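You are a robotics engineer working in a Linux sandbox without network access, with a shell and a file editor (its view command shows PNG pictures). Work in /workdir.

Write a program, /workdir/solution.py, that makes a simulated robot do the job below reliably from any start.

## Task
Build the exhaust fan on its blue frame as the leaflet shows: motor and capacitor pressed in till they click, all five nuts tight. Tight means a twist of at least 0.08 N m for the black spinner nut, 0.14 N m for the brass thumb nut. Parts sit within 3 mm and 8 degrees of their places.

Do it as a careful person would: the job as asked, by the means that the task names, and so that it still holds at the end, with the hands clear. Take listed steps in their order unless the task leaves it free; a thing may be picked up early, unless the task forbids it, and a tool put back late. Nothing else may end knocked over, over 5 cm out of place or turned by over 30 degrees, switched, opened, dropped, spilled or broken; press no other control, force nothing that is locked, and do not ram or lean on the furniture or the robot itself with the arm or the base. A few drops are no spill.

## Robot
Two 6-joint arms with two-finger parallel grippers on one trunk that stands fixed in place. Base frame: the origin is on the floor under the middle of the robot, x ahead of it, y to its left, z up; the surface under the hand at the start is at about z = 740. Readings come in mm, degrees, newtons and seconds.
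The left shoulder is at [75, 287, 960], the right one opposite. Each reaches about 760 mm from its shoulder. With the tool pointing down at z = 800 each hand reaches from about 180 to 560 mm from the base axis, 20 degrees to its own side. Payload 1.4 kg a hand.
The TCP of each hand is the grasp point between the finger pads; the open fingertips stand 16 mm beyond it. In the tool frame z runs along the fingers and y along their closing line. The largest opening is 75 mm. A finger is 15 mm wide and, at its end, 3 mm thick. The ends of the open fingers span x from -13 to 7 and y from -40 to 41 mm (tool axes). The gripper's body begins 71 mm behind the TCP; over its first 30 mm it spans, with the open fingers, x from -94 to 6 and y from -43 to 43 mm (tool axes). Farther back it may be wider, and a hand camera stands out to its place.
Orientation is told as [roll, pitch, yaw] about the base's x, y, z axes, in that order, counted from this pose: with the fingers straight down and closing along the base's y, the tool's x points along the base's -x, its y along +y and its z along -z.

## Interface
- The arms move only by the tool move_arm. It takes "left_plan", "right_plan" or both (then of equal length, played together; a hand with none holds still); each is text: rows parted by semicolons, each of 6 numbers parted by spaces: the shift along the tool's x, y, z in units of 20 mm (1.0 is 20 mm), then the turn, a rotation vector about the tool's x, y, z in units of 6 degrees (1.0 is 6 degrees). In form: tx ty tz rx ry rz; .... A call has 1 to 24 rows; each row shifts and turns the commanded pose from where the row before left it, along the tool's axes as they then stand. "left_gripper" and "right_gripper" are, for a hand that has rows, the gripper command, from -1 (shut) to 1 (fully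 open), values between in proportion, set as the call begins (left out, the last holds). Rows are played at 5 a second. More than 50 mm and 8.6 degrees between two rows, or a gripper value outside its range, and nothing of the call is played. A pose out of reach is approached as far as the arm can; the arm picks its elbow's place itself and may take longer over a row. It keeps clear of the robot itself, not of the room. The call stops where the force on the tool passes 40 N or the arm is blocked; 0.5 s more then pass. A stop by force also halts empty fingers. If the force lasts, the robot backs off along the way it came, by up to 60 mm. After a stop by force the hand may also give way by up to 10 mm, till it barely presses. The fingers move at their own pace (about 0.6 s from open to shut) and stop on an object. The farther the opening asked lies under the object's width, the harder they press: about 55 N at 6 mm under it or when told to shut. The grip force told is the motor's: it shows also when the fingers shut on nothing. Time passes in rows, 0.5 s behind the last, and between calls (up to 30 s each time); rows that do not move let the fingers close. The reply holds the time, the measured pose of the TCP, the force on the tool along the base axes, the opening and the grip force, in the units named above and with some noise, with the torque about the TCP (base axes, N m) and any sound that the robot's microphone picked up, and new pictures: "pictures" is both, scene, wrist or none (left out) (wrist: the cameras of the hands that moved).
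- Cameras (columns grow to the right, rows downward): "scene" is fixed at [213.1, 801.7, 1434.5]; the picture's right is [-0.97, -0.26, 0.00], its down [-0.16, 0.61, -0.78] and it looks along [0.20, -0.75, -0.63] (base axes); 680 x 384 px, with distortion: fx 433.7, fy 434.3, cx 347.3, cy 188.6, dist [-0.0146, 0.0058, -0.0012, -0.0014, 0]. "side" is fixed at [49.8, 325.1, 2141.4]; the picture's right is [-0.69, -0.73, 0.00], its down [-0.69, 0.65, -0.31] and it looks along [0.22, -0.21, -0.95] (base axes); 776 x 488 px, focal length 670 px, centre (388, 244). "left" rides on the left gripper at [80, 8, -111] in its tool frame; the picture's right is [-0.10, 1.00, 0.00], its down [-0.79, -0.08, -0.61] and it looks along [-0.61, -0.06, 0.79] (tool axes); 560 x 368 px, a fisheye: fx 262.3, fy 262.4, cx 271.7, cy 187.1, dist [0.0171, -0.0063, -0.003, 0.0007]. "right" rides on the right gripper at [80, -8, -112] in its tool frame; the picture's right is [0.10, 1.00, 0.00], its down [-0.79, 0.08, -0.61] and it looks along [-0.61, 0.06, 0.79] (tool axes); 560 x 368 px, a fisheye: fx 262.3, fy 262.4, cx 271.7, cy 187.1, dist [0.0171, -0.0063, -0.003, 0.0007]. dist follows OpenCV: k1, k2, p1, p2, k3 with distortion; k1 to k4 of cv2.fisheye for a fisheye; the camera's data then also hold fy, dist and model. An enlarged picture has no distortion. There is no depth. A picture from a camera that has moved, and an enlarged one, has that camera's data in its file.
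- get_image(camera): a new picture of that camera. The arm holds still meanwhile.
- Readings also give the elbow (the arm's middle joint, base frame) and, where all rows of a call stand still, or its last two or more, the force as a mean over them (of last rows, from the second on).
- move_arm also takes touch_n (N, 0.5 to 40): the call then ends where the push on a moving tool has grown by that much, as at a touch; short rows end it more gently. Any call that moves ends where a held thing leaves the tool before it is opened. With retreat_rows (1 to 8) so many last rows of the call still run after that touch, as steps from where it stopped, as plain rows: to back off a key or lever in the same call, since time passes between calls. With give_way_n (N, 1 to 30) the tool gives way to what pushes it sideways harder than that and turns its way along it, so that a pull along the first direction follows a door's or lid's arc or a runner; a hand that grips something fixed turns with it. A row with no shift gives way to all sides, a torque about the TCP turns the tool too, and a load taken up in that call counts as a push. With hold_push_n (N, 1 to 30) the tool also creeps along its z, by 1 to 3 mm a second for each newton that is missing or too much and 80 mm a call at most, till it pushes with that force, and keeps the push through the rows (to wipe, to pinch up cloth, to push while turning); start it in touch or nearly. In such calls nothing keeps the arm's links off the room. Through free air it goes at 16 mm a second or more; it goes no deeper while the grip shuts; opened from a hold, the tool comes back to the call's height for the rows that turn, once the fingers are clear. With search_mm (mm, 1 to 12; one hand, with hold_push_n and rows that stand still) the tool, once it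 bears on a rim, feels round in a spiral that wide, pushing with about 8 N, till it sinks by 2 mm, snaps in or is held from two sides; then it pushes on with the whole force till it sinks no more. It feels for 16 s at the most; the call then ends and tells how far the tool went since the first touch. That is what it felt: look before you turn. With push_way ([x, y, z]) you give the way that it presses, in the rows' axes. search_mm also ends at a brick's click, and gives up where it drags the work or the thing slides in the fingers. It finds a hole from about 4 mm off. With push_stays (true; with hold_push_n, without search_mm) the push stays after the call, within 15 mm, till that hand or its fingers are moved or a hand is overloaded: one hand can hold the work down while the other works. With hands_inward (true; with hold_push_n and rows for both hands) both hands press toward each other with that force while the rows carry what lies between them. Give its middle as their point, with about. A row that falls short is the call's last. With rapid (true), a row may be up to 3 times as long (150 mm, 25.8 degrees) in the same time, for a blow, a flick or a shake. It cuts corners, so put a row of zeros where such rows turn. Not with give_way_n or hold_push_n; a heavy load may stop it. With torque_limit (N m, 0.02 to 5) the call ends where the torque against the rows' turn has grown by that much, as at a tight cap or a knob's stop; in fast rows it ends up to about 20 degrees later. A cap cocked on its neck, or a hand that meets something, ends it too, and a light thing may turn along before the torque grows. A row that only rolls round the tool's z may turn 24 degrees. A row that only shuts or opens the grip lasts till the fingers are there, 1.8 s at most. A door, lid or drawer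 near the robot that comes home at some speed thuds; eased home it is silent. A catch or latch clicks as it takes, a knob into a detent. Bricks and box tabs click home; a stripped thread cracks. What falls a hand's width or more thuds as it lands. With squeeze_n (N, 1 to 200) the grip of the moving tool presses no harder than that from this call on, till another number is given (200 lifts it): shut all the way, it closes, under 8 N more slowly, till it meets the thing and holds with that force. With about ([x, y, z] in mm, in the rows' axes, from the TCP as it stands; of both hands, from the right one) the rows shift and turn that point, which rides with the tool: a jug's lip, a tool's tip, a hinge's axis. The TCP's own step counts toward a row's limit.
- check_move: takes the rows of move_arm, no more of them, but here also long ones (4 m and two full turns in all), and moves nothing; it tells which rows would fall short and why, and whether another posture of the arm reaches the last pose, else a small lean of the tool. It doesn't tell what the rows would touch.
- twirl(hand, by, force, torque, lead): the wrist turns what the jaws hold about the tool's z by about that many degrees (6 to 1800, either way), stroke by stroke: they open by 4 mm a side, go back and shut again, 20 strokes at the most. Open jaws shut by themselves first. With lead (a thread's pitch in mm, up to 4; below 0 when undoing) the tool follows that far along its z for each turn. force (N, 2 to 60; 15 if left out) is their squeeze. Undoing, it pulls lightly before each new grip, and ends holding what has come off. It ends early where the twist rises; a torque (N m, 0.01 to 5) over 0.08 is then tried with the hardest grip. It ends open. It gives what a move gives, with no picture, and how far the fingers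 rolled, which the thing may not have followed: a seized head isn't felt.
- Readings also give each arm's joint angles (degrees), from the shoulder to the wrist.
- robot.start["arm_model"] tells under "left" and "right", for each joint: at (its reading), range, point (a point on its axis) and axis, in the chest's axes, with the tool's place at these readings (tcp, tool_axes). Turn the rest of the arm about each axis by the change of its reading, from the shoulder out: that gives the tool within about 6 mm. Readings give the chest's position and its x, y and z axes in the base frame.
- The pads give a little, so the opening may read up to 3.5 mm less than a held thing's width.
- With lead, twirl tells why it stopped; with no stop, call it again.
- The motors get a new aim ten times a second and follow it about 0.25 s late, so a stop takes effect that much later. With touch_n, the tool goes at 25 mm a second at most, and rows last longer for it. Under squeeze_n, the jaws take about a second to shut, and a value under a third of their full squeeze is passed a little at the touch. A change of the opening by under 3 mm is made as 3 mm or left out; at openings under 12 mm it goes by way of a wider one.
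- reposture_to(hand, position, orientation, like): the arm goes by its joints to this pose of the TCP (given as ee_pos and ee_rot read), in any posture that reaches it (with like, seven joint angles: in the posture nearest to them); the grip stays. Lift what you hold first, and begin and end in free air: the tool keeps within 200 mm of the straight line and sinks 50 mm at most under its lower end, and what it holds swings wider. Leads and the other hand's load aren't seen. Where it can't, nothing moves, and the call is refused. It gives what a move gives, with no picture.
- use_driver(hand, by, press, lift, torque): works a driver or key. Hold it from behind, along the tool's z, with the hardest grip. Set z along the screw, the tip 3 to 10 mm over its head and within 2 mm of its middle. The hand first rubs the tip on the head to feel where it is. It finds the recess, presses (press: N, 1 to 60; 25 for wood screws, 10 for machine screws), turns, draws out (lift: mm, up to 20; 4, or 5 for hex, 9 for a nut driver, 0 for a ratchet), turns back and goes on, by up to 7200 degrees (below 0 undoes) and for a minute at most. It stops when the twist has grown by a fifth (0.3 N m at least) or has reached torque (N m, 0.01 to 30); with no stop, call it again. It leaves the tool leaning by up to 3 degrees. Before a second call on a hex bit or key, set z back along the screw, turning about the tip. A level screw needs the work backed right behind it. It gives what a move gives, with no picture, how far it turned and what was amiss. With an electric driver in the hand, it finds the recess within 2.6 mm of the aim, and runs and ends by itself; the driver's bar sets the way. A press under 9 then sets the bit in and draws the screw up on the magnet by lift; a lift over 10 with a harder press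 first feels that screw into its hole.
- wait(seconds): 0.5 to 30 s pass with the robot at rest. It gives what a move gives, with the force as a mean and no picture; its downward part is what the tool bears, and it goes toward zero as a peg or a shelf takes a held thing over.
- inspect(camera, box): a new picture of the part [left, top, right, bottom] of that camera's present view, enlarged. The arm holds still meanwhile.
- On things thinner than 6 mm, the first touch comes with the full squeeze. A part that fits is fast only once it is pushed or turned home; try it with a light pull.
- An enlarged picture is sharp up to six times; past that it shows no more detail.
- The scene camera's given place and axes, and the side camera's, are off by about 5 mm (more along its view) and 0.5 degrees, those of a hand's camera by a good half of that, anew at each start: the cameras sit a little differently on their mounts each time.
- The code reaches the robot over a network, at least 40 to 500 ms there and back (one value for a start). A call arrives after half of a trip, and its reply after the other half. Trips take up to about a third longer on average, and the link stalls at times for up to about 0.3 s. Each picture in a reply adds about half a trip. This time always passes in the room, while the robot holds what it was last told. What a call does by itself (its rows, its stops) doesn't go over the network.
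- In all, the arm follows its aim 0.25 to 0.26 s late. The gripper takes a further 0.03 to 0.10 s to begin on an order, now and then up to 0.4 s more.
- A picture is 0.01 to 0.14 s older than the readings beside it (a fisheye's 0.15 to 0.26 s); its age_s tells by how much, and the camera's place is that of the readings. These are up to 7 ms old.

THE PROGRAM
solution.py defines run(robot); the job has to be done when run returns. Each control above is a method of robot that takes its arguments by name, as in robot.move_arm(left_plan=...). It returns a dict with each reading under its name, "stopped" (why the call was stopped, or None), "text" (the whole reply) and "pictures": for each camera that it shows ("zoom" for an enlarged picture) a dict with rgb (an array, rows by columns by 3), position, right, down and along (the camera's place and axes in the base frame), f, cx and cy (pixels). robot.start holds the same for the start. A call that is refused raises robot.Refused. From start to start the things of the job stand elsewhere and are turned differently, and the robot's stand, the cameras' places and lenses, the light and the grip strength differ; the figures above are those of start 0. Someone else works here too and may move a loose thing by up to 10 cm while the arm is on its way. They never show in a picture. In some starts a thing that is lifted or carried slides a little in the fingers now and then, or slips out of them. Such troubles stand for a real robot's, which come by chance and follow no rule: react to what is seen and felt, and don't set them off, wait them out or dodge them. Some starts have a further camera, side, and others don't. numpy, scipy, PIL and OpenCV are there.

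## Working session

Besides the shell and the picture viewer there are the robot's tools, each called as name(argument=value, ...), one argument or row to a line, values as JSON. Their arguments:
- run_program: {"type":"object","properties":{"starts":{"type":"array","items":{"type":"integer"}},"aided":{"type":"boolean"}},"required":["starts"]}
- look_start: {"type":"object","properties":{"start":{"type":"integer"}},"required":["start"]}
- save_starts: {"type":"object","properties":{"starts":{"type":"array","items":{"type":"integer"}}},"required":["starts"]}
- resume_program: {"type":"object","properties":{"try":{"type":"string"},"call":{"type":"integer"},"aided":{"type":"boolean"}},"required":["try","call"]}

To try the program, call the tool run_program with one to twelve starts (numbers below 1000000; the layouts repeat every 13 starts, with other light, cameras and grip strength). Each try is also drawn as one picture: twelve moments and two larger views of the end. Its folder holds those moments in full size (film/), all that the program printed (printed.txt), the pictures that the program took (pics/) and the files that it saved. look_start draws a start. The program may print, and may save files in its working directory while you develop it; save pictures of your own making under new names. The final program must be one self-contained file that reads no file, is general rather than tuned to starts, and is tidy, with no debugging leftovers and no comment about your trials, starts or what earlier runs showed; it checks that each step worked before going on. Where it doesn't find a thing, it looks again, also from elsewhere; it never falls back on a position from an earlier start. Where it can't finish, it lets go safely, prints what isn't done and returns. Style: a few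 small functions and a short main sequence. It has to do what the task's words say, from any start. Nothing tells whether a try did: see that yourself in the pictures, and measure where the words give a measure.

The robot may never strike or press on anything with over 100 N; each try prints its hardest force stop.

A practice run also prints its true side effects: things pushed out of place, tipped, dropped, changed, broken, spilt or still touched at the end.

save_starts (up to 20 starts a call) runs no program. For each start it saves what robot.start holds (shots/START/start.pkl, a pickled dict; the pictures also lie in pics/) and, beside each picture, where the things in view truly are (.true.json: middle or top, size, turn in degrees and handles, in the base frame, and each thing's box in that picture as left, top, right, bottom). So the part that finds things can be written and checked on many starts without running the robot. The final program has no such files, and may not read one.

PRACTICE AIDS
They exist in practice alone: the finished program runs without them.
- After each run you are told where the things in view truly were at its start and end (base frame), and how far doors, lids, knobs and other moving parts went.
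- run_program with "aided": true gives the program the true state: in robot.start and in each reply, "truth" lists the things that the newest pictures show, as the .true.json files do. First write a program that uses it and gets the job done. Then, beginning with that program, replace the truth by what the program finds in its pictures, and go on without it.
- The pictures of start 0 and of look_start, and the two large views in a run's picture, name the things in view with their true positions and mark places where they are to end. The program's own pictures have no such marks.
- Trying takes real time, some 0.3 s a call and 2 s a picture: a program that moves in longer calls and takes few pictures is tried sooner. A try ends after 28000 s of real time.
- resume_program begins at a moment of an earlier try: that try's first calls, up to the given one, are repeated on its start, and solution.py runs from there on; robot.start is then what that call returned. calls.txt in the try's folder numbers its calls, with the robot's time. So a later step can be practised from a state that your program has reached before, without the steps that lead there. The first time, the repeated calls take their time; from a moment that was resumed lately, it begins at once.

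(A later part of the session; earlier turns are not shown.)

run_program(
  starts=[860781,466531,633387,426168,819251,575385,158151,553794,395351,158245,274245,604576],
)

```text
start 860781: the program ran to its end; ended at 2951 s after 1414 calls; force stops 0; side effects: none; picture: runs/050_start860781/film.png
truly, at the start (base frame, mm): blue exhaust fan frame middle [528.0, 42.0, 791.0], turned -86.0 degrees; yellow shaft collar middle [305.0, -217.0, 754.0], turned 20.0 degrees; small red rotor middle [330.0, 35.0, 755.0], turned 18.0 degrees; cream duct ring middle [374.0, 242.0, 756.0], turned -103.0 degrees; small black guard middle [580.0, 295.0, 759.0], turned 19.0 degrees; long spacer middle [418.0, -135.0, 786.0], turned 90.0 degrees; long spacer middle [418.0, -185.0, 786.0], turned 90.0 degrees; long spacer middle [418.0, -235.0, 786.0], turned 90.0 degrees; long spacer middle [418.0, -285.0, 786.0], turned 90.0 degrees; small grey motor middle [522.0, -166.0, 762.0], turned 152.0 degrees; small round capacitor middle [295.0, -69.0, 750.0], turned 4.0 degrees; black spinner nut middle [547.0, -278.0, 749.0], turned -174.0 degrees; brass thumb nut middle [346.0, -237.0, 755.0], turned 76.0 degrees; brass thumb nut middle [597.0, -76.0, 747.0], turned -142.0 degrees; brass thumb nut middle [722.0, -220.0, 747.0], turned 177.0 degrees; brass thumb nut middle [321.0, -365.0, 747.0], turned 51.0 degrees
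truly, at the end (base frame, mm): blue exhaust fan frame middle [353.0, -1.0, 791.0], turned 178.0 degrees; yellow shaft collar middle [353.0, -2.0, 791.0], turned 113.0 degrees; small red rotor middle [354.0, 0.0, 812.0], turned 8.0 degrees; cream duct ring middle [353.0, -1.0, 808.0], turned -92.0 degrees; small black guard middle [353.0, -2.0, 844.0], turned -92.0 degrees; long spacer middle [421.0, 62.0, 784.0], turned 66.0 degrees; long spacer middle [417.0, -69.0, 784.0], turned -159.0 degrees; long spacer middle [285.0, -65.0, 784.0], turned -160.0 degrees; long spacer middle [290.0, 67.0, 784.0], turned 66.0 degrees; small grey motor middle [353.0, 4.0, 792.0], turned 179.0 degrees; small round capacitor middle [300.0, 0.0, 766.0], turned -61.0 degrees; black spinner nut middle [353.0, -1.0, 836.0], turned -135.0 degrees; brass thumb nut middle [421.0, 62.0, 835.0], turned -3.0 degrees; brass thumb nut middle [417.0, -70.0, 835.0], turned -132.0 degrees; brass thumb nut middle [763.0, -246.0, 752.0], turned -47.0 degrees; brass thumb nut middle [289.0, 67.0, 835.0], turned 72.0 degrees
Stopped, because no grip takes the thumb nut to its place. Not done: thumb nut.

start 466531: the program ran to its end; ended at 2770 s after 1398 calls; force stops 0; side effects: none; picture: runs/050_start466531/film.png
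truly, at the start (base frame, mm): blue exhaust fan frame middle [466.0, 63.0, 791.0], turned -93.0 degrees; yellow shaft collar middle [451.0, -110.0, 746.0], turned -125.0 degrees; small red rotor middle [282.0, 52.0, 755.0], turned -121.0 degrees; cream duct ring middle [375.0, 307.0, 756.0], turned -96.0 degrees; small black guard middle [557.0, 255.0, 759.0], turned 178.0 degrees; long spacer middle [368.0, -85.0, 786.0], turned 90.0 degrees; long spacer middle [368.0, -135.0, 786.0], turned 90.0 degrees; long spacer middle [368.0, -185.0, 786.0], turned 90.0 degrees; long spacer middle [368.0, -235.0, 786.0], turned 90.0 degrees; small grey motor middle [569.0, -94.0, 762.0], turned -175.0 degrees; small round capacitor middle [447.0, -293.0, 750.0], turned -71.0 degrees; black spinner nut middle [346.0, -288.0, 749.0], turned -7.0 degrees; brass thumb nut middle [238.0, -323.0, 747.0], turned 77.0 degrees; brass thumb nut middle [490.0, -210.0, 747.0], turned 107.0 degrees; brass thumb nut middle [286.0, -319.0, 747.0], turned -39.0 degrees; brass thumb nut middle [213.0, -138.0, 747.0], turned -171.0 degrees
truly, at the end (base frame, mm): blue exhaust fan frame middle [328.0, 51.0, 791.0], turned -3.0 degrees; yellow shaft collar middle [328.0, 51.0, 791.0], turned 33.0 degrees; small red rotor middle [328.0, 49.0, 812.0], turned -122.0 degrees; cream duct ring middle [328.0, 51.0, 808.0], turned -92.0 degrees; small black guard middle [328.0, 50.0, 844.0], turned 177.0 degrees; long spacer middle [391.0, -18.0, 784.0], turned 67.0 degrees; long spacer middle [398.0, 113.0, 784.0], turned 63.0 degrees; long spacer middle [259.0, -12.0, 784.0], turned 67.0 degrees; long spacer middle [265.0, 119.0, 784.0], turned 79.0 degrees; small grey motor middle [328.0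, 46.0, 792.0], turned -3.0 degrees; small round capacitor middle [381.0, 48.0, 766.0], turned 165.0 degrees; black spinner nut middle [328.0, 51.0, 836.0], turned -139.0 degrees; brass thumb nut middle [265.0, 120.0, 835.0], turned 59.0 degrees; brass thumb nut middle [397.0, 113.0, 835.0], turned -14.0 degrees; brass thumb nut middle [259.0, -12.0, 835.0], turned 104.0 degrees; brass thumb nut middle [390.0, -19.0, 835.0], turned -46.0 degrees
The fan is built.

start 633387: the program ran to its end; ended at 1983 s after 982 calls; force stops 0; side effects: none; picture: runs/050_start633387/film.png
truly, at the start (base frame, mm): blue exhaust fan frame middle [456.0, 104.0, 791.0], turned -89.0 degrees; yellow shaft collar middle [309.0, 26.0, 746.0], turned 176.0 degrees; small red rotor middle [286.0, 117.0, 755.0], turned -6.0 degrees; cream duct ring middle [307.0, 321.0, 756.0], turned -90.0 degrees; small black guard middle [508.0, 404.0, 759.0], turned -166.0 degrees; long spacer middle [351.0, -54.0, 786.0], turned 92.0 degrees; long spacer middle [352.0, -104.0, 786.0], turned 92.0 degrees; long spacer middle [354.0, -154.0, 786.0], turned 92.0 degrees; long spacer middle [356.0, -204.0, 786.0], turned 92.0 degrees; small grey motor middle [540.0, 236.0, 762.0], turned -67.0 degrees; small round capacitor middle [556.0, -179.0, 750.0], turned -55.0 degrees; black spinner nut middle [472.0, -207.0, 749.0], turned -49.0 degrees; brass thumb nut middle [434.0, -47.0, 747.0], turned -143.0 degrees; brass thumb nut middle [584.0, 146.0, 747.0], turned 83.0 degrees; brass thumb nut middle [482.0, -99.0, 747.0], turned -166.0 degrees; brass thumb nut middle [631.0, -108.0, 747.0], turned -42.0 degrees
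truly, at the end (base frame, mm): blue exhaust fan frame middle [312.0, 75.0, 791.0], turned 0.0 degrees; yellow shaft collar middle [281.0, 207.0, 746.0], turned -144.0 degrees; small red rotor middle [448.0, 259.0, 755.0], turned 87.0 degrees; cream duct ring middle [307.0, 321.0, 756.0], turned -90.0 degrees; small black guard middle [508.0, 404.0, 759.0], turned -166.0 degrees; long spacer middle [351.0, -54.0, 786.0], turned 92.0 degrees; long spacer middle [352.0, -104.0, 786.0], turned 92.0 degrees; long spacer middle [354.0, -154.0, 786.0], turned 92.0 degrees; long spacer middle [356.0, -204.0, 786.0], turned 92.0 degrees; small grey motor middle [540.0, 235.0, 762.0], turned -67.0 degrees; small round capacitor middle [556.0, -179.0, 750.0], turned -55.0 degrees; black spinner nut middle [472.0, -207.0, 749.0], turned -49.0 degrees; brass thumb nut middle [434.0, -47.0, 747.0], turned -143.0 degrees; brass thumb nut middle [584.0, 146.0, 747.0], turned 83.0 degrees; brass thumb nut middle [482.0, -99.0, 747.0], turned -166.0 degrees; brass thumb nut middle [631.0, -108.0, 747.0], turned -42.0 degrees
Stopped, because the fingers missed the motor. Not done: motor, capacitor, collar, rotor, spinner nut, spacer, spacer, spacer, spacer, duct, guard, thumb nut, thumb nut, thumb nut, thumb nut.

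start 426168: the program ran to its end; ended at 2122 s after 1119 calls; force stops 0; side effects: none; picture: runs/050_start426168/film.png
truly, at the start (base frame, mm): blue exhaust fan frame middle [584.0, 14.0, 791.0], turned -168.0 degrees; yellow shaft collar middle [409.0, -356.0, 746.0], turned 64.0 degrees; small red rotor middle [394.0, 12.0, 755.0], turned 35.0 degrees; cream duct ring middle [386.0, 310.0, 756.0], turned -50.0 degrees; small black guard middle [682.0, 248.0, 759.0], turned -101.0 degrees; long spacer middle [468.0, -135.0, 786.0], turned 90.0 degrees; long spacer middle [468.0, -185.0, 786.0], turned 90.0 degrees; long spacer middle [468.0, -235.0, 786.0], turned 90.0 degrees; long spacer middle [468.0, -285.0, 786.0], turned 90.0 degrees; small grey motor middle [673.0, -393.0, 762.0], turned -91.0 degrees; small round capacitor middle [541.0, -269.0, 750.0], turned 81.0 degrees; black spinner nut middle [375.0, -202.0, 757.0], turned 94.0 degrees; brass thumb nut middle [473.0, 140.0, 747.0], turned -92.0 degrees; brass thumb nut middle [659.0, -131.0, 747.0], turned -158.0 degrees; brass thumb nut middle [549.0, -349.0, 747.0], turned -168.0 degrees; brass thumb nut middle [370.0, -148.0, 755.0], turned 130.0 degrees
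truly, at the end (base frame, mm): blue exhaust fan frame middle [368.0, 12.0, 791.0], turned -179.0 degrees; yellow shaft collar middle [368.0, 12.0, 791.0], turned -109.0 degrees; small red rotor middle [367.0, 13.0, 812.0], turned 53.0 degrees; cream duct ring middle [368.0, 12.0, 808.0], turned 2.0 degrees; small black guard middle [368.0, 11.0, 844.0], turned -178.0 degrees; long spacer middle [432.0, 80.0, 784.0], turned 139.0 degrees; long spacer middle [436.0, -52.0, 784.0], turned 76.0 degrees; long spacer middle [304.0, -56.0, 784.0], turned 92.0 degrees; long spacer middle [300.0, 76.0, 784.0], turned 65.0 degrees; small grey motor middle [368.0, 17.0, 792.0], turned -179.0 degrees; small round capacitor middle [315.0, 10.0, 766.0], turned 131.0 degrees; black spinner nut middle [368.0, 12.0, 836.0], turned 124.0 degrees; brass thumb nut middle [436.0, -53.0, 835.0], turned -136.0 degrees; brass thumb nut middle [304.0, -56.0, 835.0], turned 68.0 degrees; brass thumb nut middle [300.0, 76.0, 835.0], turned -125.0 degrees; brass thumb nut middle [432.0, 79.0, 835.0], turned 85.0 degrees
The fan is built.

start 819251: the program ran to its end; ended at 2909 s after 1354 calls; force stops 0; side effects: none; picture: runs/050_start819251/film.png
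truly, at the start (base frame, mm): blue exhaust fan frame middle [521.0, -34.0, 791.0], turned -91.0 degrees; yellow shaft collar middle [265.0, -224.0, 746.0], turned -147.0 degrees; small red rotor middle [334.0, -19.0, 755.0], turned -22.0 degrees; cream duct ring middle [392.0, 157.0, 756.0], turned -94.0 degrees; small black guard middle [598.0, 176.0, 759.0], turned -1.0 degrees; long spacer middle [418.0, -185.0, 786.0], turned 90.0 degrees; long spacer middle [418.0, -235.0, 786.0], turned 90.0 degrees; long spacer middle [418.0, -285.0, 786.0], turned 90.0 degrees; long spacer middle [418.0, -335.0, 786.0], turned 90.0 degrees; small grey motor middle [520.0, -200.0, 762.0], turned -42.0 degrees; small round capacitor middle [694.0, -295.0, 750.0], turned -148.0 degrees; black spinner nut middle [638.0, -165.0, 749.0], turned 99.0 degrees; brass thumb nut middle [499.0, -354.0, 747.0], turned -90.0 degrees; brass thumb nut middle [565.0, -284.0, 747.0], turned 91.0 degrees; brass thumb nut middle [285.0, -176.0, 751.0], turned -87.0 degrees; brass thumb nut middle [456.0, -283.0, 750.0], turned 138.0 degrees
truly, at the end (base frame, mm): blue exhaust fan frame middle [358.0, -25.0, 791.0], turned -90.0 degrees; yellow shaft collar middle [358.0, -25.0, 791.0], turned -18.0 degrees; small red rotor middle [360.0, -26.0, 812.0], turned -92.0 degrees; cream duct ring middle [358.0, -24.0, 808.0], turned -90.0 degrees; small black guard middle [359.0, -24.0, 844.0], turned -90.0 degrees; long spacer middle [425.0, 41.0, 784.0], turned 142.0 degrees; long spacer middle [424.0, -90.0, 784.0], turned 104.0 degrees; long spacer middle [292.0, 41.0, 784.0], turned 55.0 degrees; long spacer middle [293.0, -91.0, 784.0], turned 63.0 degrees; small grey motor middle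 [353.0, -25.0, 792.0], turned -90.0 degrees; small round capacitor middle [359.0, -78.0, 766.0], turned -105.0 degrees; black spinner nut middle [358.0, -25.0, 836.0], turned 44.0 degrees; brass thumb nut middle [293.0, -91.0, 835.0], turned -5.0 degrees; brass thumb nut middle [292.0, 41.0, 835.0], turned -62.0 degrees; brass thumb nut middle [425.0, -90.0, 835.0], turned -42.0 degrees; brass thumb nut middle [424.0, 42.0, 835.0], turned -17.0 degrees
The fan is built.

start 575385: the program ran to its end; ended at 2076 s after 1176 calls; force stops 0; side effects: none; picture: runs/050_start575385/film.png
truly, at the start (base frame, mm): blue exhaust fan frame middle [573.0, 98.0, 791.0], turned -88.0 degrees; yellow shaft collar middle [495.0, -161.0, 746.0], turned -15.0 degrees; small red rotor middle [340.0, 130.0, 755.0], turned 174.0 degrees; cream duct ring middle [377.0, 337.0, 756.0], turned -176.0 degrees; small black guard middle [582.0, 344.0, 759.0], turned -105.0 degrees; long spacer middle [397.0, 18.0, 786.0], turned 95.0 degrees; long spacer middle [402.0, -32.0, 786.0], turned 95.0 degrees; long spacer middle [406.0, -82.0, 786.0], turned 95.0 degrees; long spacer middle [410.0, -131.0, 786.0], turned 95.0 degrees; small grey motor middle [606.0, -101.0, 762.0], turned -137.0 degrees; small round capacitor middle [485.0, -17.0, 750.0], turned 82.0 degrees; black spinner nut middle [503.0, -74.0, 749.0], turned -29.0 degrees; brass thumb nut middle [530.0, -295.0, 747.0], turned -151.0 degrees; brass thumb nut middle [324.0, 30.0, 755.0], turned 69.0 degrees; brass thumb nut middle [504.0, -232.0, 747.0], turned -126.0 degrees; brass thumb nut middle [310.0, -42.0, 755.0], turned -44.0 degrees
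truly, at the end (base frame, mm): blue exhaust fan frame middle [349.0, 147.0, 791.0], turned -2.0 degrees; yellow shaft collar middle [349.0, 147.0, 791.0], turned 65.0 degrees; small red rotor middle [350.0, 148.0, 812.0], turned -19.0 degrees; cream duct ring middle [348.0, 147.0, 808.0], turned 178.0 degrees; small black guard middle [348.0, 146.0, 844.0], turned -92.0 degrees; long spacer middle [413.0, 78.0, 784.0], turned 119.0 degrees; long spacer middle [417.0, 211.0, 784.0], turned 20.0 degrees; long spacer middle [281.0, 83.0, 784.0], turned 100.0 degrees; long spacer middle [285.0, 215.0, 784.0], turned -88.0 degrees; small grey motor middle [349.0, 142.0, 792.0], turned -2.0 degrees; small round capacitor middle [402.0, 145.0, 766.0], turned -99.0 degrees; black spinner nut middle [349.0, 147.0, 836.0], turned -112.0 degrees; brass thumb nut middle [285.0, 215.0, 835.0], turned -104.0 degrees; brass thumb nut middle [413.0, 79.0, 835.0], turned -151.0 degrees; brass thumb nut middle [281.0, 83.0, 835.0], turned 101.0 degrees; brass thumb nut middle [417.0, 211.0, 835.0], turned -126.0 degrees
The fan is built.

start 158151: the program ran to its end; ended at 2044 s after 1156 calls; force stops 0; side effects: none; picture: runs/050_start158151/film.png
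truly, at the start (base frame, mm): blue exhaust fan frame middle [560.0, 69.0, 791.0], turned -77.0 degrees; yellow shaft collar middle [297.0, -76.0, 754.0], turned -176.0 degrees; small red rotor middle [354.0, 50.0, 755.0], turned -151.0 degrees; cream duct ring middle [346.0, 373.0, 756.0], turned 124.0 degrees; small black guard middle [589.0, 363.0, 759.0], turned -134.0 degrees; long spacer middle [405.0, -74.0, 786.0], turned 88.0 degrees; long spacer middle [403.0, -124.0, 786.0], turned 88.0 degrees; long spacer middle [401.0, -174.0, 786.0], turned 88.0 degrees; long spacer middle [400.0, -224.0, 786.0], turned 88.0 degrees; small grey motor middle [642.0, -226.0, 762.0], turned -103.0 degrees; small round capacitor middle [468.0, -266.0, 750.0], turned 100.0 degrees; black spinner nut middle [574.0, -317.0, 749.0], turned 63.0 degrees; brass thumb nut middle [522.0, -254.0, 747.0], turned 19.0 degrees; brass thumb nut middle [631.0, -117.0, 747.0], turned -53.0 degrees; brass thumb nut middle [503.0, -194.0, 747.0], turned -9.0 degrees; brass thumb nut middle [310.0, -286.0, 747.0], turned 56.0 degrees
truly, at the end (base frame, mm): blue exhaust fan frame middle [346.0, 49.0, 791.0], turned -89.0 degrees; yellow shaft collar middle [346.0, 49.0, 791.0], turned -156.0 degrees; small red rotor middle [345.0, 51.0, 812.0], turned 47.0 degrees; cream duct ring middle [347.0, 50.0, 808.0], turned -179.0 degrees; small black guard middle [347.0, 50.0, 844.0], turned -179.0 degrees; long spacer middle [413.0, -16.0, 784.0], turned 84.0 degrees; long spacer middle [412.0, 116.0, 784.0], turned 68.0 degrees; long spacer middle [281.0, -18.0, 784.0], turned 45.0 degrees; long spacer middle [280.0, 114.0, 784.0], turned 57.0 degrees; small grey motor middle [341.0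, 49.0, 792.0], turned -90.0 degrees; small round capacitor middle [347.0, -4.0, 766.0], turned -77.0 degrees; black spinner nut middle [346.0, 49.0, 836.0], turned 123.0 degrees; brass thumb nut middle [279.0, 114.0, 835.0], turned -116.0 degrees; brass thumb nut middle [411.0, 116.0, 835.0], turned 119.0 degrees; brass thumb nut middle [413.0, -16.0, 835.0], turned 56.0 degrees; brass thumb nut middle [281.0, -18.0, 835.0], turned 72.0 degrees
The fan is built.

start 553794: the program ran to its end; ended at 2169 s after 1122 calls; force stops 0; side effects: none; picture: runs/050_start553794/film.png
truly, at the start (base frame, mm): blue exhaust fan frame middle [546.0, 68.0, 791.0], turned -175.0 degrees; yellow shaft collar middle [278.0, -67.0, 746.0], turned -161.0 degrees; small red rotor middle [286.0, 26.0, 755.0], turned -78.0 degrees; cream duct ring middle [299.0, 235.0, 756.0], turned -102.0 degrees; small black guard middle [537.0, 312.0, 759.0], turned 152.0 degrees; long spacer middle [368.0, -135.0, 786.0], turned 90.0 degrees; long spacer middle [368.0, -185.0, 786.0], turned 90.0 degrees; long spacer middle [368.0, -235.0, 786.0], turned 90.0 degrees; long spacer middle [368.0, -285.0, 786.0], turned 90.0 degrees; small grey motor middle [575.0, -89.0, 762.0], turned -95.0 degrees; small round capacitor middle [608.0, -304.0, 750.0], turned -32.0 degrees; black spinner nut middle [463.0, -206.0, 749.0], turned 110.0 degrees; brass thumb nut middle [392.0, -13.0, 747.0], turned -123.0 degrees; brass thumb nut middle [551.0, -276.0, 747.0], turned 97.0 degrees; brass thumb nut middle [445.0, -72.0, 747.0], turned 54.0 degrees; brass thumb nut middle [232.0, -217.0, 747.0], turned -11.0 degrees
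truly, at the end (base frame, mm): blue exhaust fan frame middle [328.0, -4.0, 791.0], turned 91.0 degrees; yellow shaft collar middle [328.0, -5.0, 791.0], turned -137.0 degrees; small red rotor middle [326.0, -6.0, 812.0], turned 153.0 degrees; cream duct ring middle [327.0, -5.0, 808.0], turned -89.0 degrees; small black guard middle [327.0, -5.0, 844.0], turned -179.0 degrees; long spacer middle [392.0, 63.0, 784.0], turned 77.0 degrees; long spacer middle [396.0, -68.0, 784.0], turned 104.0 degrees; long spacer middle [260.0, 60.0, 784.0], turned 112.0 degrees; long spacer middle [263.0, -72.0, 784.0], turned 113.0 degrees; small grey motor middle [333.0, -4.0, 792.0], turned 93.0 degrees; small round capacitor middle [326.0, 49.0, 766.0], turned -91.0 degrees; black spinner nut middle [328.0, -4.0, 836.0], turned -49.0 degrees; brass thumb nut middle [395.0, -69.0, 835.0], turned 110.0 degrees; brass thumb nut middle [263.0, -72.0, 835.0], turned 91.0 degrees; brass thumb nut middle [392.0, 63.0, 835.0], turned -75.0 degrees; brass thumb nut middle [260.0, 60.0, 835.0], turned 43.0 degrees
The fan is built.

start 395351: the program ran to its end; ended at 1989 s after 1069 calls; force stops 0; side effects: none; picture: runs/050_start395351/film.png
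truly, at the start (base frame, mm): blue exhaust fan frame middle [462.0, 103.0, 791.0], turned -96.0 degrees; yellow shaft collar middle [289.0, 14.0, 746.0], turned 103.0 degrees; small red rotor middle [282.0, 164.0, 755.0], turned 60.0 degrees; cream duct ring middle [312.0, 366.0, 756.0], turned -90.0 degrees; small black guard middle [528.0, 327.0, 759.0], turned -45.0 degrees; long spacer middle [368.0, -35.0, 786.0], turned 90.0 degrees; long spacer middle [368.0, -85.0, 786.0], turned 90.0 degrees; long spacer middle [368.0, -135.0, 786.0], turned 90.0 degrees; long spacer middle [368.0, -185.0, 786.0], turned 90.0 degrees; small grey motor middle [476.0, -65.0, 762.0], turned -86.0 degrees; small round capacitor middle [599.0, 41.0, 750.0], turned -64.0 degrees; black spinner nut middle [324.0, -60.0, 757.0], turned 137.0 degrees; brass thumb nut middle [478.0, -193.0, 747.0], turned 94.0 degrees; brass thumb nut middle [384.0, -265.0, 747.0], turned 55.0 degrees; brass thumb nut middle [243.0, 16.0, 747.0], turned 50.0 degrees; brass thumb nut middle [649.0, -188.0, 747.0], turned -97.0 degrees
truly, at the end (base frame, mm): blue exhaust fan frame middle [324.0, 128.0, 791.0], turned 0.0 degrees; yellow shaft collar middle [324.0, 128.0, 791.0], turned 123.0 degrees; small red rotor middle [324.0, 130.0, 812.0], turned 40.0 degrees; cream duct ring middle [324.0, 128.0, 808.0], turned -90.0 degrees; small black guard middle [323.0, 129.0, 844.0], turned -90.0 degrees; long spacer middle [390.0, 63.0, 784.0], turned 179.0 degrees; long spacer middle [391.0, 195.0, 784.0], turned 51.0 degrees; long spacer middle [258.0, 63.0, 784.0], turned -172.0 degrees; long spacer middle [258.0, 194.0, 784.0], turned 26.0 degrees; small grey motor middle [324.0, 123.0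, 792.0], turned 1.0 degrees; small round capacitor middle [377.0, 128.0, 766.0], turned -10.0 degrees; black spinner nut middle [324.0, 128.0, 836.0], turned -64.0 degrees; brass thumb nut middle [390.0, 194.0, 835.0], turned -87.0 degrees; brass thumb nut middle [258.0, 62.0, 835.0], turned -68.0 degrees; brass thumb nut middle [390.0, 62.0, 835.0], turned -179.0 degrees; brass thumb nut middle [258.0, 194.0, 835.0], turned 64.0 degrees
The fan is built.

start 158245: the program ran to its end; ended at 2030 s after 1094 calls; force stops 0; side effects: none; picture: runs/050_start158245/film.png
truly, at the start (base frame, mm): blue exhaust fan frame middle [503.0, 143.0, 791.0], turned -81.0 degrees; yellow shaft collar middle [462.0, -62.0, 746.0], turned -167.0 degrees; small red rotor middle [313.0, 130.0, 755.0], turned 102.0 degrees; cream duct ring middle [326.0, 343.0, 756.0], turned 81.0 degrees; small black guard middle [550.0, 386.0, 759.0], turned -120.0 degrees; long spacer middle [368.0, -35.0, 786.0], turned 90.0 degrees; long spacer middle [368.0, -85.0, 786.0], turned 90.0 degrees; long spacer middle [368.0, -135.0, 786.0], turned 90.0 degrees; long spacer middle [368.0, -185.0, 786.0], turned 90.0 degrees; small grey motor middle [577.0, -34.0, 762.0], turned -151.0 degrees; small round capacitor middle [532.0, -75.0, 750.0], turned -21.0 degrees; black spinner nut middle [410.0, -246.0, 749.0], turned -137.0 degrees; brass thumb nut middle [295.0, -138.0, 755.0], turned 8.0 degrees; brass thumb nut middle [499.0, -12.0, 747.0], turned -108.0 degrees; brass thumb nut middle [457.0, -122.0, 747.0], turned -177.0 degrees; brass thumb nut middle [235.0, -170.0, 747.0], turned -178.0 degrees
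truly, at the end (base frame, mm): blue exhaust fan frame middle [311.0, 101.0, 791.0], turned 2.0 degrees; yellow shaft collar middle [310.0, 101.0, 791.0], turned 57.0 degrees; small red rotor middle [309.0, 102.0, 812.0], turned 90.0 degrees; cream duct ring middle [310.0, 102.0, 808.0], turned 92.0 degrees; small black guard middle [310.0, 101.0, 844.0], turned -178.0 degrees; long spacer middle [380.0, 38.0, 784.0], turned -168.0 degrees; long spacer middle [375.0, 169.0, 784.0], turned 70.0 degrees; long spacer middle [247.0, 32.0, 784.0], turned 142.0 degrees; long spacer middle [243.0, 164.0, 784.0], turned 83.0 degrees; small grey motor middle [311.0, 96.0, 792.0], turned 3.0 degrees; small round capacitor middle [364.0, 103.0, 766.0], turned -106.0 degrees; brass thumb nut middle [374.0, 169.0, 835.0], turned -158.0 degrees; brass thumb nut middle [379.0, 37.0, 835.0], turned 98.0 degrees; brass thumb nut middle [247.0, 32.0, 835.0], turned -169.0 degrees; brass thumb nut middle [242.0, 164.0, 835.0], turned 43.0 degrees; brown spares box left lid wing middle [286.0, -433.0, 742.0], turned to 0.1 degrees (shut 90.0, open 0.0)
truly, parts that move: brown spares box left lid wing turns from 90 (shut) to 0 (open) degrees: 0.1 at the start, 0.1 to 0.1 on the way, 0.1 at the end
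The fan is built.

start 274245: the program ran to its end; ended at 2017 s after 1145 calls; force stops 0; side effects: none; picture: runs/050_start274245/film.png
truly, at the start (base frame, mm): blue exhaust fan frame middle [447.0, 184.0, 791.0], turned 4.0 degrees; yellow shaft collar middle [267.0, 264.0, 746.0], turned -94.0 degrees; small red rotor middle [237.0, 156.0, 755.0], turned 112.0 degrees; cream duct ring middle [322.0, 415.0, 756.0], turned -17.0 degrees; small black guard middle [520.0, 365.0, 759.0], turned -95.0 degrees; long spacer middle [382.0, 23.0, 786.0], turned 88.0 degrees; long spacer middle [381.0, -27.0, 786.0], turned 88.0 degrees; long spacer middle [379.0, -77.0, 786.0], turned 88.0 degrees; long spacer middle [378.0, -127.0, 786.0], turned 88.0 degrees; small grey motor middle [463.0, -58.0, 762.0], turned 151.0 degrees; small round capacitor middle [578.0, -94.0, 750.0], turned -124.0 degrees; black spinner nut middle [393.0, -225.0, 749.0], turned 44.0 degrees; brass thumb nut middle [318.0, 285.0, 747.0], turned -98.0 degrees; brass thumb nut middle [504.0, -179.0, 747.0], turned 57.0 degrees; brass thumb nut middle [262.0, -224.0, 747.0], turned -155.0 degrees; brass thumb nut middle [342.0, 31.0, 755.0], turned -104.0 degrees
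truly, at the end (base frame, mm): blue exhaust fan frame middle [342.0, 164.0, 791.0], turned -3.0 degrees; yellow shaft collar middle [342.0, 164.0, 791.0], turned -173.0 degrees; small red rotor middle [343.0, 166.0, 812.0], turned 13.0 degrees; cream duct ring middle [341.0, 164.0, 808.0], turned -93.0 degrees; small black guard middle [342.0, 165.0, 844.0], turned -93.0 degrees; long spacer middle [404.0, 95.0, 784.0], turned 150.0 degrees; long spacer middle [411.0, 227.0, 784.0], turned -49.0 degrees; long spacer middle [272.0, 101.0, 784.0], turned 80.0 degrees; long spacer middle [279.0, 233.0, 784.0], turned 74.0 degrees; small grey motor middle [341.0, 159.0, 792.0], turned -2.0 degrees; small round capacitor middle [394.0, 162.0, 766.0], turned 48.0 degrees; black spinner nut middle [342.0, 164.0, 836.0], turned -35.0 degrees; brass thumb nut middle [411.0, 227.0, 835.0], turned 121.0 degrees; brass thumb nut middle [272.0, 102.0, 835.0], turned 80.0 degrees; brass thumb nut middle [279.0, 234.0, 835.0], turned -38.0 degrees; brass thumb nut middle [404.0, 95.0, 835.0], turned -10.0 degrees
The fan is built.

start 604576: the program ran to its end; ended at 2927 s after 1398 calls; force stops 0; side effects: none; picture: runs/050_start604576/film.png
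truly, at the start (base frame, mm): blue exhaust fan frame middle [471.0, 65.0, 791.0], turned -88.0 degrees; yellow shaft collar middle [250.0, -31.0, 746.0], turned -175.0 degrees; small red rotor middle [268.0, 86.0, 755.0], turned 141.0 degrees; cream duct ring middle [295.0, 302.0, 756.0], turned 99.0 degrees; small black guard middle [511.0, 274.0, 759.0], turned 89.0 degrees; long spacer middle [368.0, -85.0, 786.0], turned 90.0 degrees; long spacer middle [368.0, -135.0, 786.0], turned 90.0 degrees; long spacer middle [368.0, -185.0, 786.0], turned 90.0 degrees; long spacer middle [368.0, -235.0, 786.0], turned 90.0 degrees; small grey motor middle [659.0, -282.0, 762.0], turned -38.0 degrees; small round capacitor middle [316.0, -325.0, 750.0], turned 64.0 degrees; black spinner nut middle [449.0, -133.0, 749.0], turned 55.0 degrees; brass thumb nut middle [258.0, -297.0, 747.0], turned 163.0 degrees; brass thumb nut middle [585.0, 98.0, 747.0], turned -32.0 degrees; brass thumb nut middle [540.0, -200.0, 747.0], turned -141.0 degrees; brass thumb nut middle [597.0, -27.0, 747.0], turned -50.0 degrees
truly, at the end (base frame, mm): blue exhaust fan frame middle [342.0, 59.0, 791.0], turned -106.0 degrees; yellow shaft collar middle [342.0, 59.0, 791.0], turned 158.0 degrees; small red rotor middle [343.0, 59.0, 812.0], turned -56.0 degrees; cream duct ring middle [341.0, 58.0, 808.0], turned 164.0 degrees; small black guard middle [341.0, 59.0, 844.0], turned 74.0 degrees; long spacer middle [423.0, 104.0, 784.0], turned 22.0 degrees; long spacer middle [386.0, -23.0, 784.0], turned 45.0 degrees; long spacer middle [260.0, 14.0, 784.0], turned 93.0 degrees; long spacer middle [297.0, 140.0, 784.0], turned 113.0 degrees; small grey motor middle [337.0, 60.0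, 792.0], turned -106.0 degrees; small round capacitor middle [327.0, 8.0, 766.0], turned -34.0 degrees; black spinner nut middle [342.0, 59.0, 836.0], turned 37.0 degrees; brass thumb nut middle [296.0, 140.0, 835.0], turned 159.0 degrees; brass thumb nut middle [423.0, 104.0, 835.0], turned -160.0 degrees; brass thumb nut middle [260.0, 13.0, 835.0], turned -107.0 degrees; brass thumb nut middle [387.0, -23.0, 835.0], turned 8.0 degrees
The fan is built.
```

```bash
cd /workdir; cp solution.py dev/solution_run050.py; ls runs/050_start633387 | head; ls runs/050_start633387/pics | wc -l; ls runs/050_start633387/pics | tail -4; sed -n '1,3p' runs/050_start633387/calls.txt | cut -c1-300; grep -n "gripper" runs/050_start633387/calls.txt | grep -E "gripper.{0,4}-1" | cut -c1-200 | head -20
```

```text
calls.txt
film
film.png
pics
printed.txt
solution.py
806
995_right.json
995_right.png
998_right.json
998_right.png
1 3.7 s move_arm
2 5.7 s move_arm
3 6.9 s wait
```

View /workdir/runs/050_start158245/film.png

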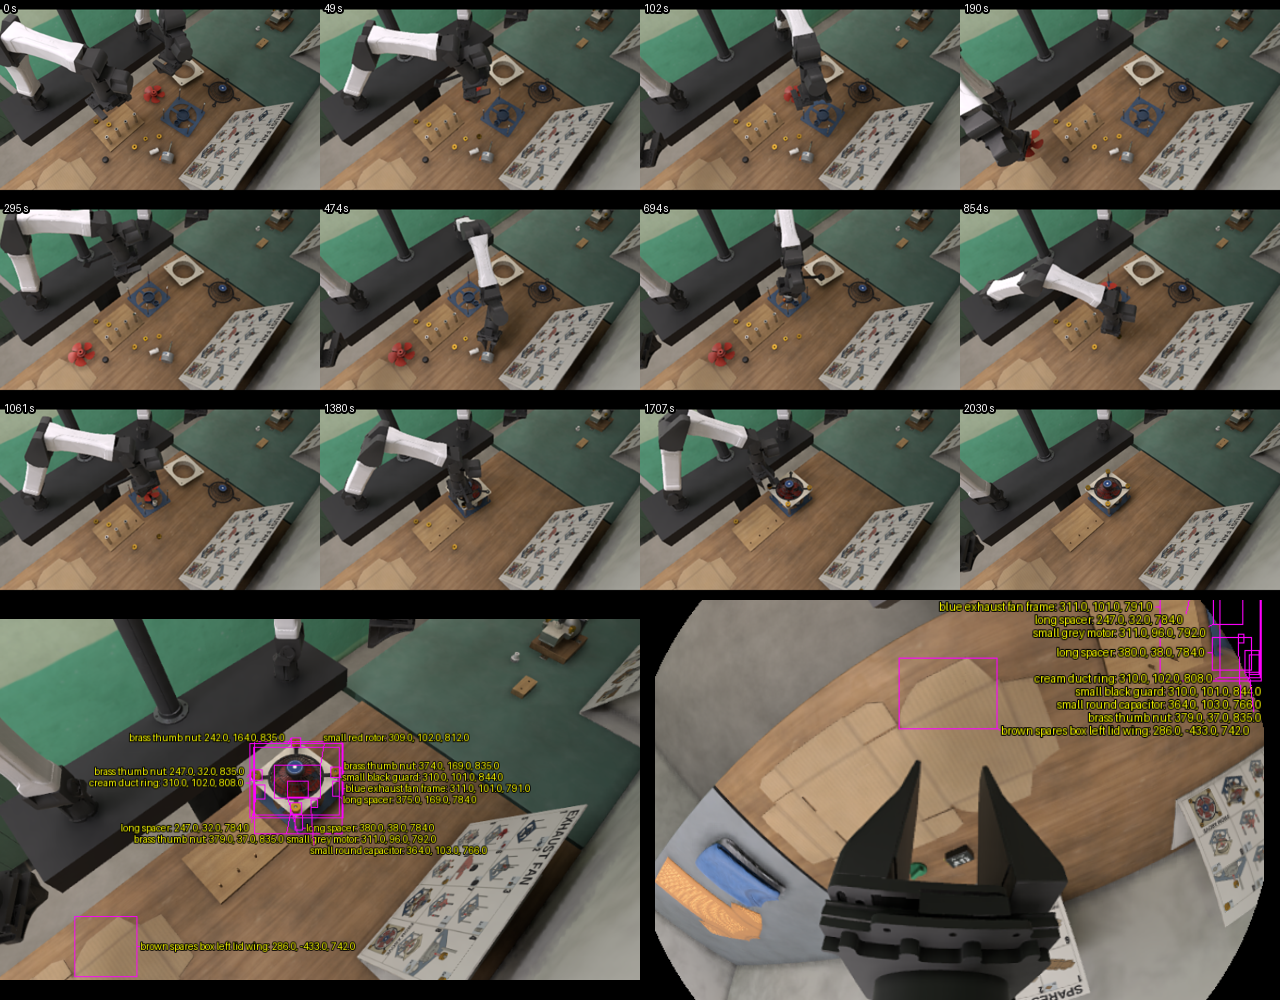

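```bash
cd /workdir && ls runs | tail -30 && wc -l src/*.py
```

```text
047_start3995
047_start5219
047_start6807
047_start8030
047_start9357
048_start3995
049_start126958
049_start201295
049_start275999
049_start483166
049_start564217
049_start599717
049_start717134
049_start787992
049_start884200
049_start89356
049_start90361
049_start97636
050_start158151
050_start158245
050_start274245
050_start395351
050_start426168
050_start466531
050_start553794
050_start575385
050_start604576
050_start633387
050_start819251
050_start860781
   122 src/10_geometry.py
   134 src/20_solids.py
   181 src/30_parts.py
   205 src/40_vision.py
   101 src/45_recognise.py
   212 src/50_hand.py
    74 src/60_travel.py
    95 src/70_calibrate.py
    97 src/75_bench.py
   201 src/78_plan.py
   158 src/80_survey.py
   233 src/82_handle.py
   171 src/86_install.py
    74 src/88_screw.py
   189 src/90_main.py
  2247 total
```

```bash
cd /workdir && ls runs/050_start158245 runs/050_start158245/film; ls runs/050_start158245/pics | wc -l; cat runs/050_start158245/printed.txt; echo; cat runs/050_start633387/printed.txt; echo; cat runs/050_start860781/printed.txt
```

```text
runs/050_start158245:
calls.txt
film
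film.png
pics
printed.txt
solution.py

runs/050_start158245/film:
00_0s.png
01_49s.png
02_102s.png
03_190s.png
04_295s.png
05_474s.png
06_694s.png
07_854s.png
08_1061s.png
09_1380s.png
10_1707s.png
11_2030s.png
478
The fan is built.

Stopped, because the fingers missed the motor. Not done: motor, capacitor, collar, rotor, spinner nut, spacer, spacer, spacer, spacer, duct, guard, thumb nut, thumb nut, thumb nut, thumb nut.

Stopped, because no grip takes the thumb nut to its place. Not done: thumb nut.
```

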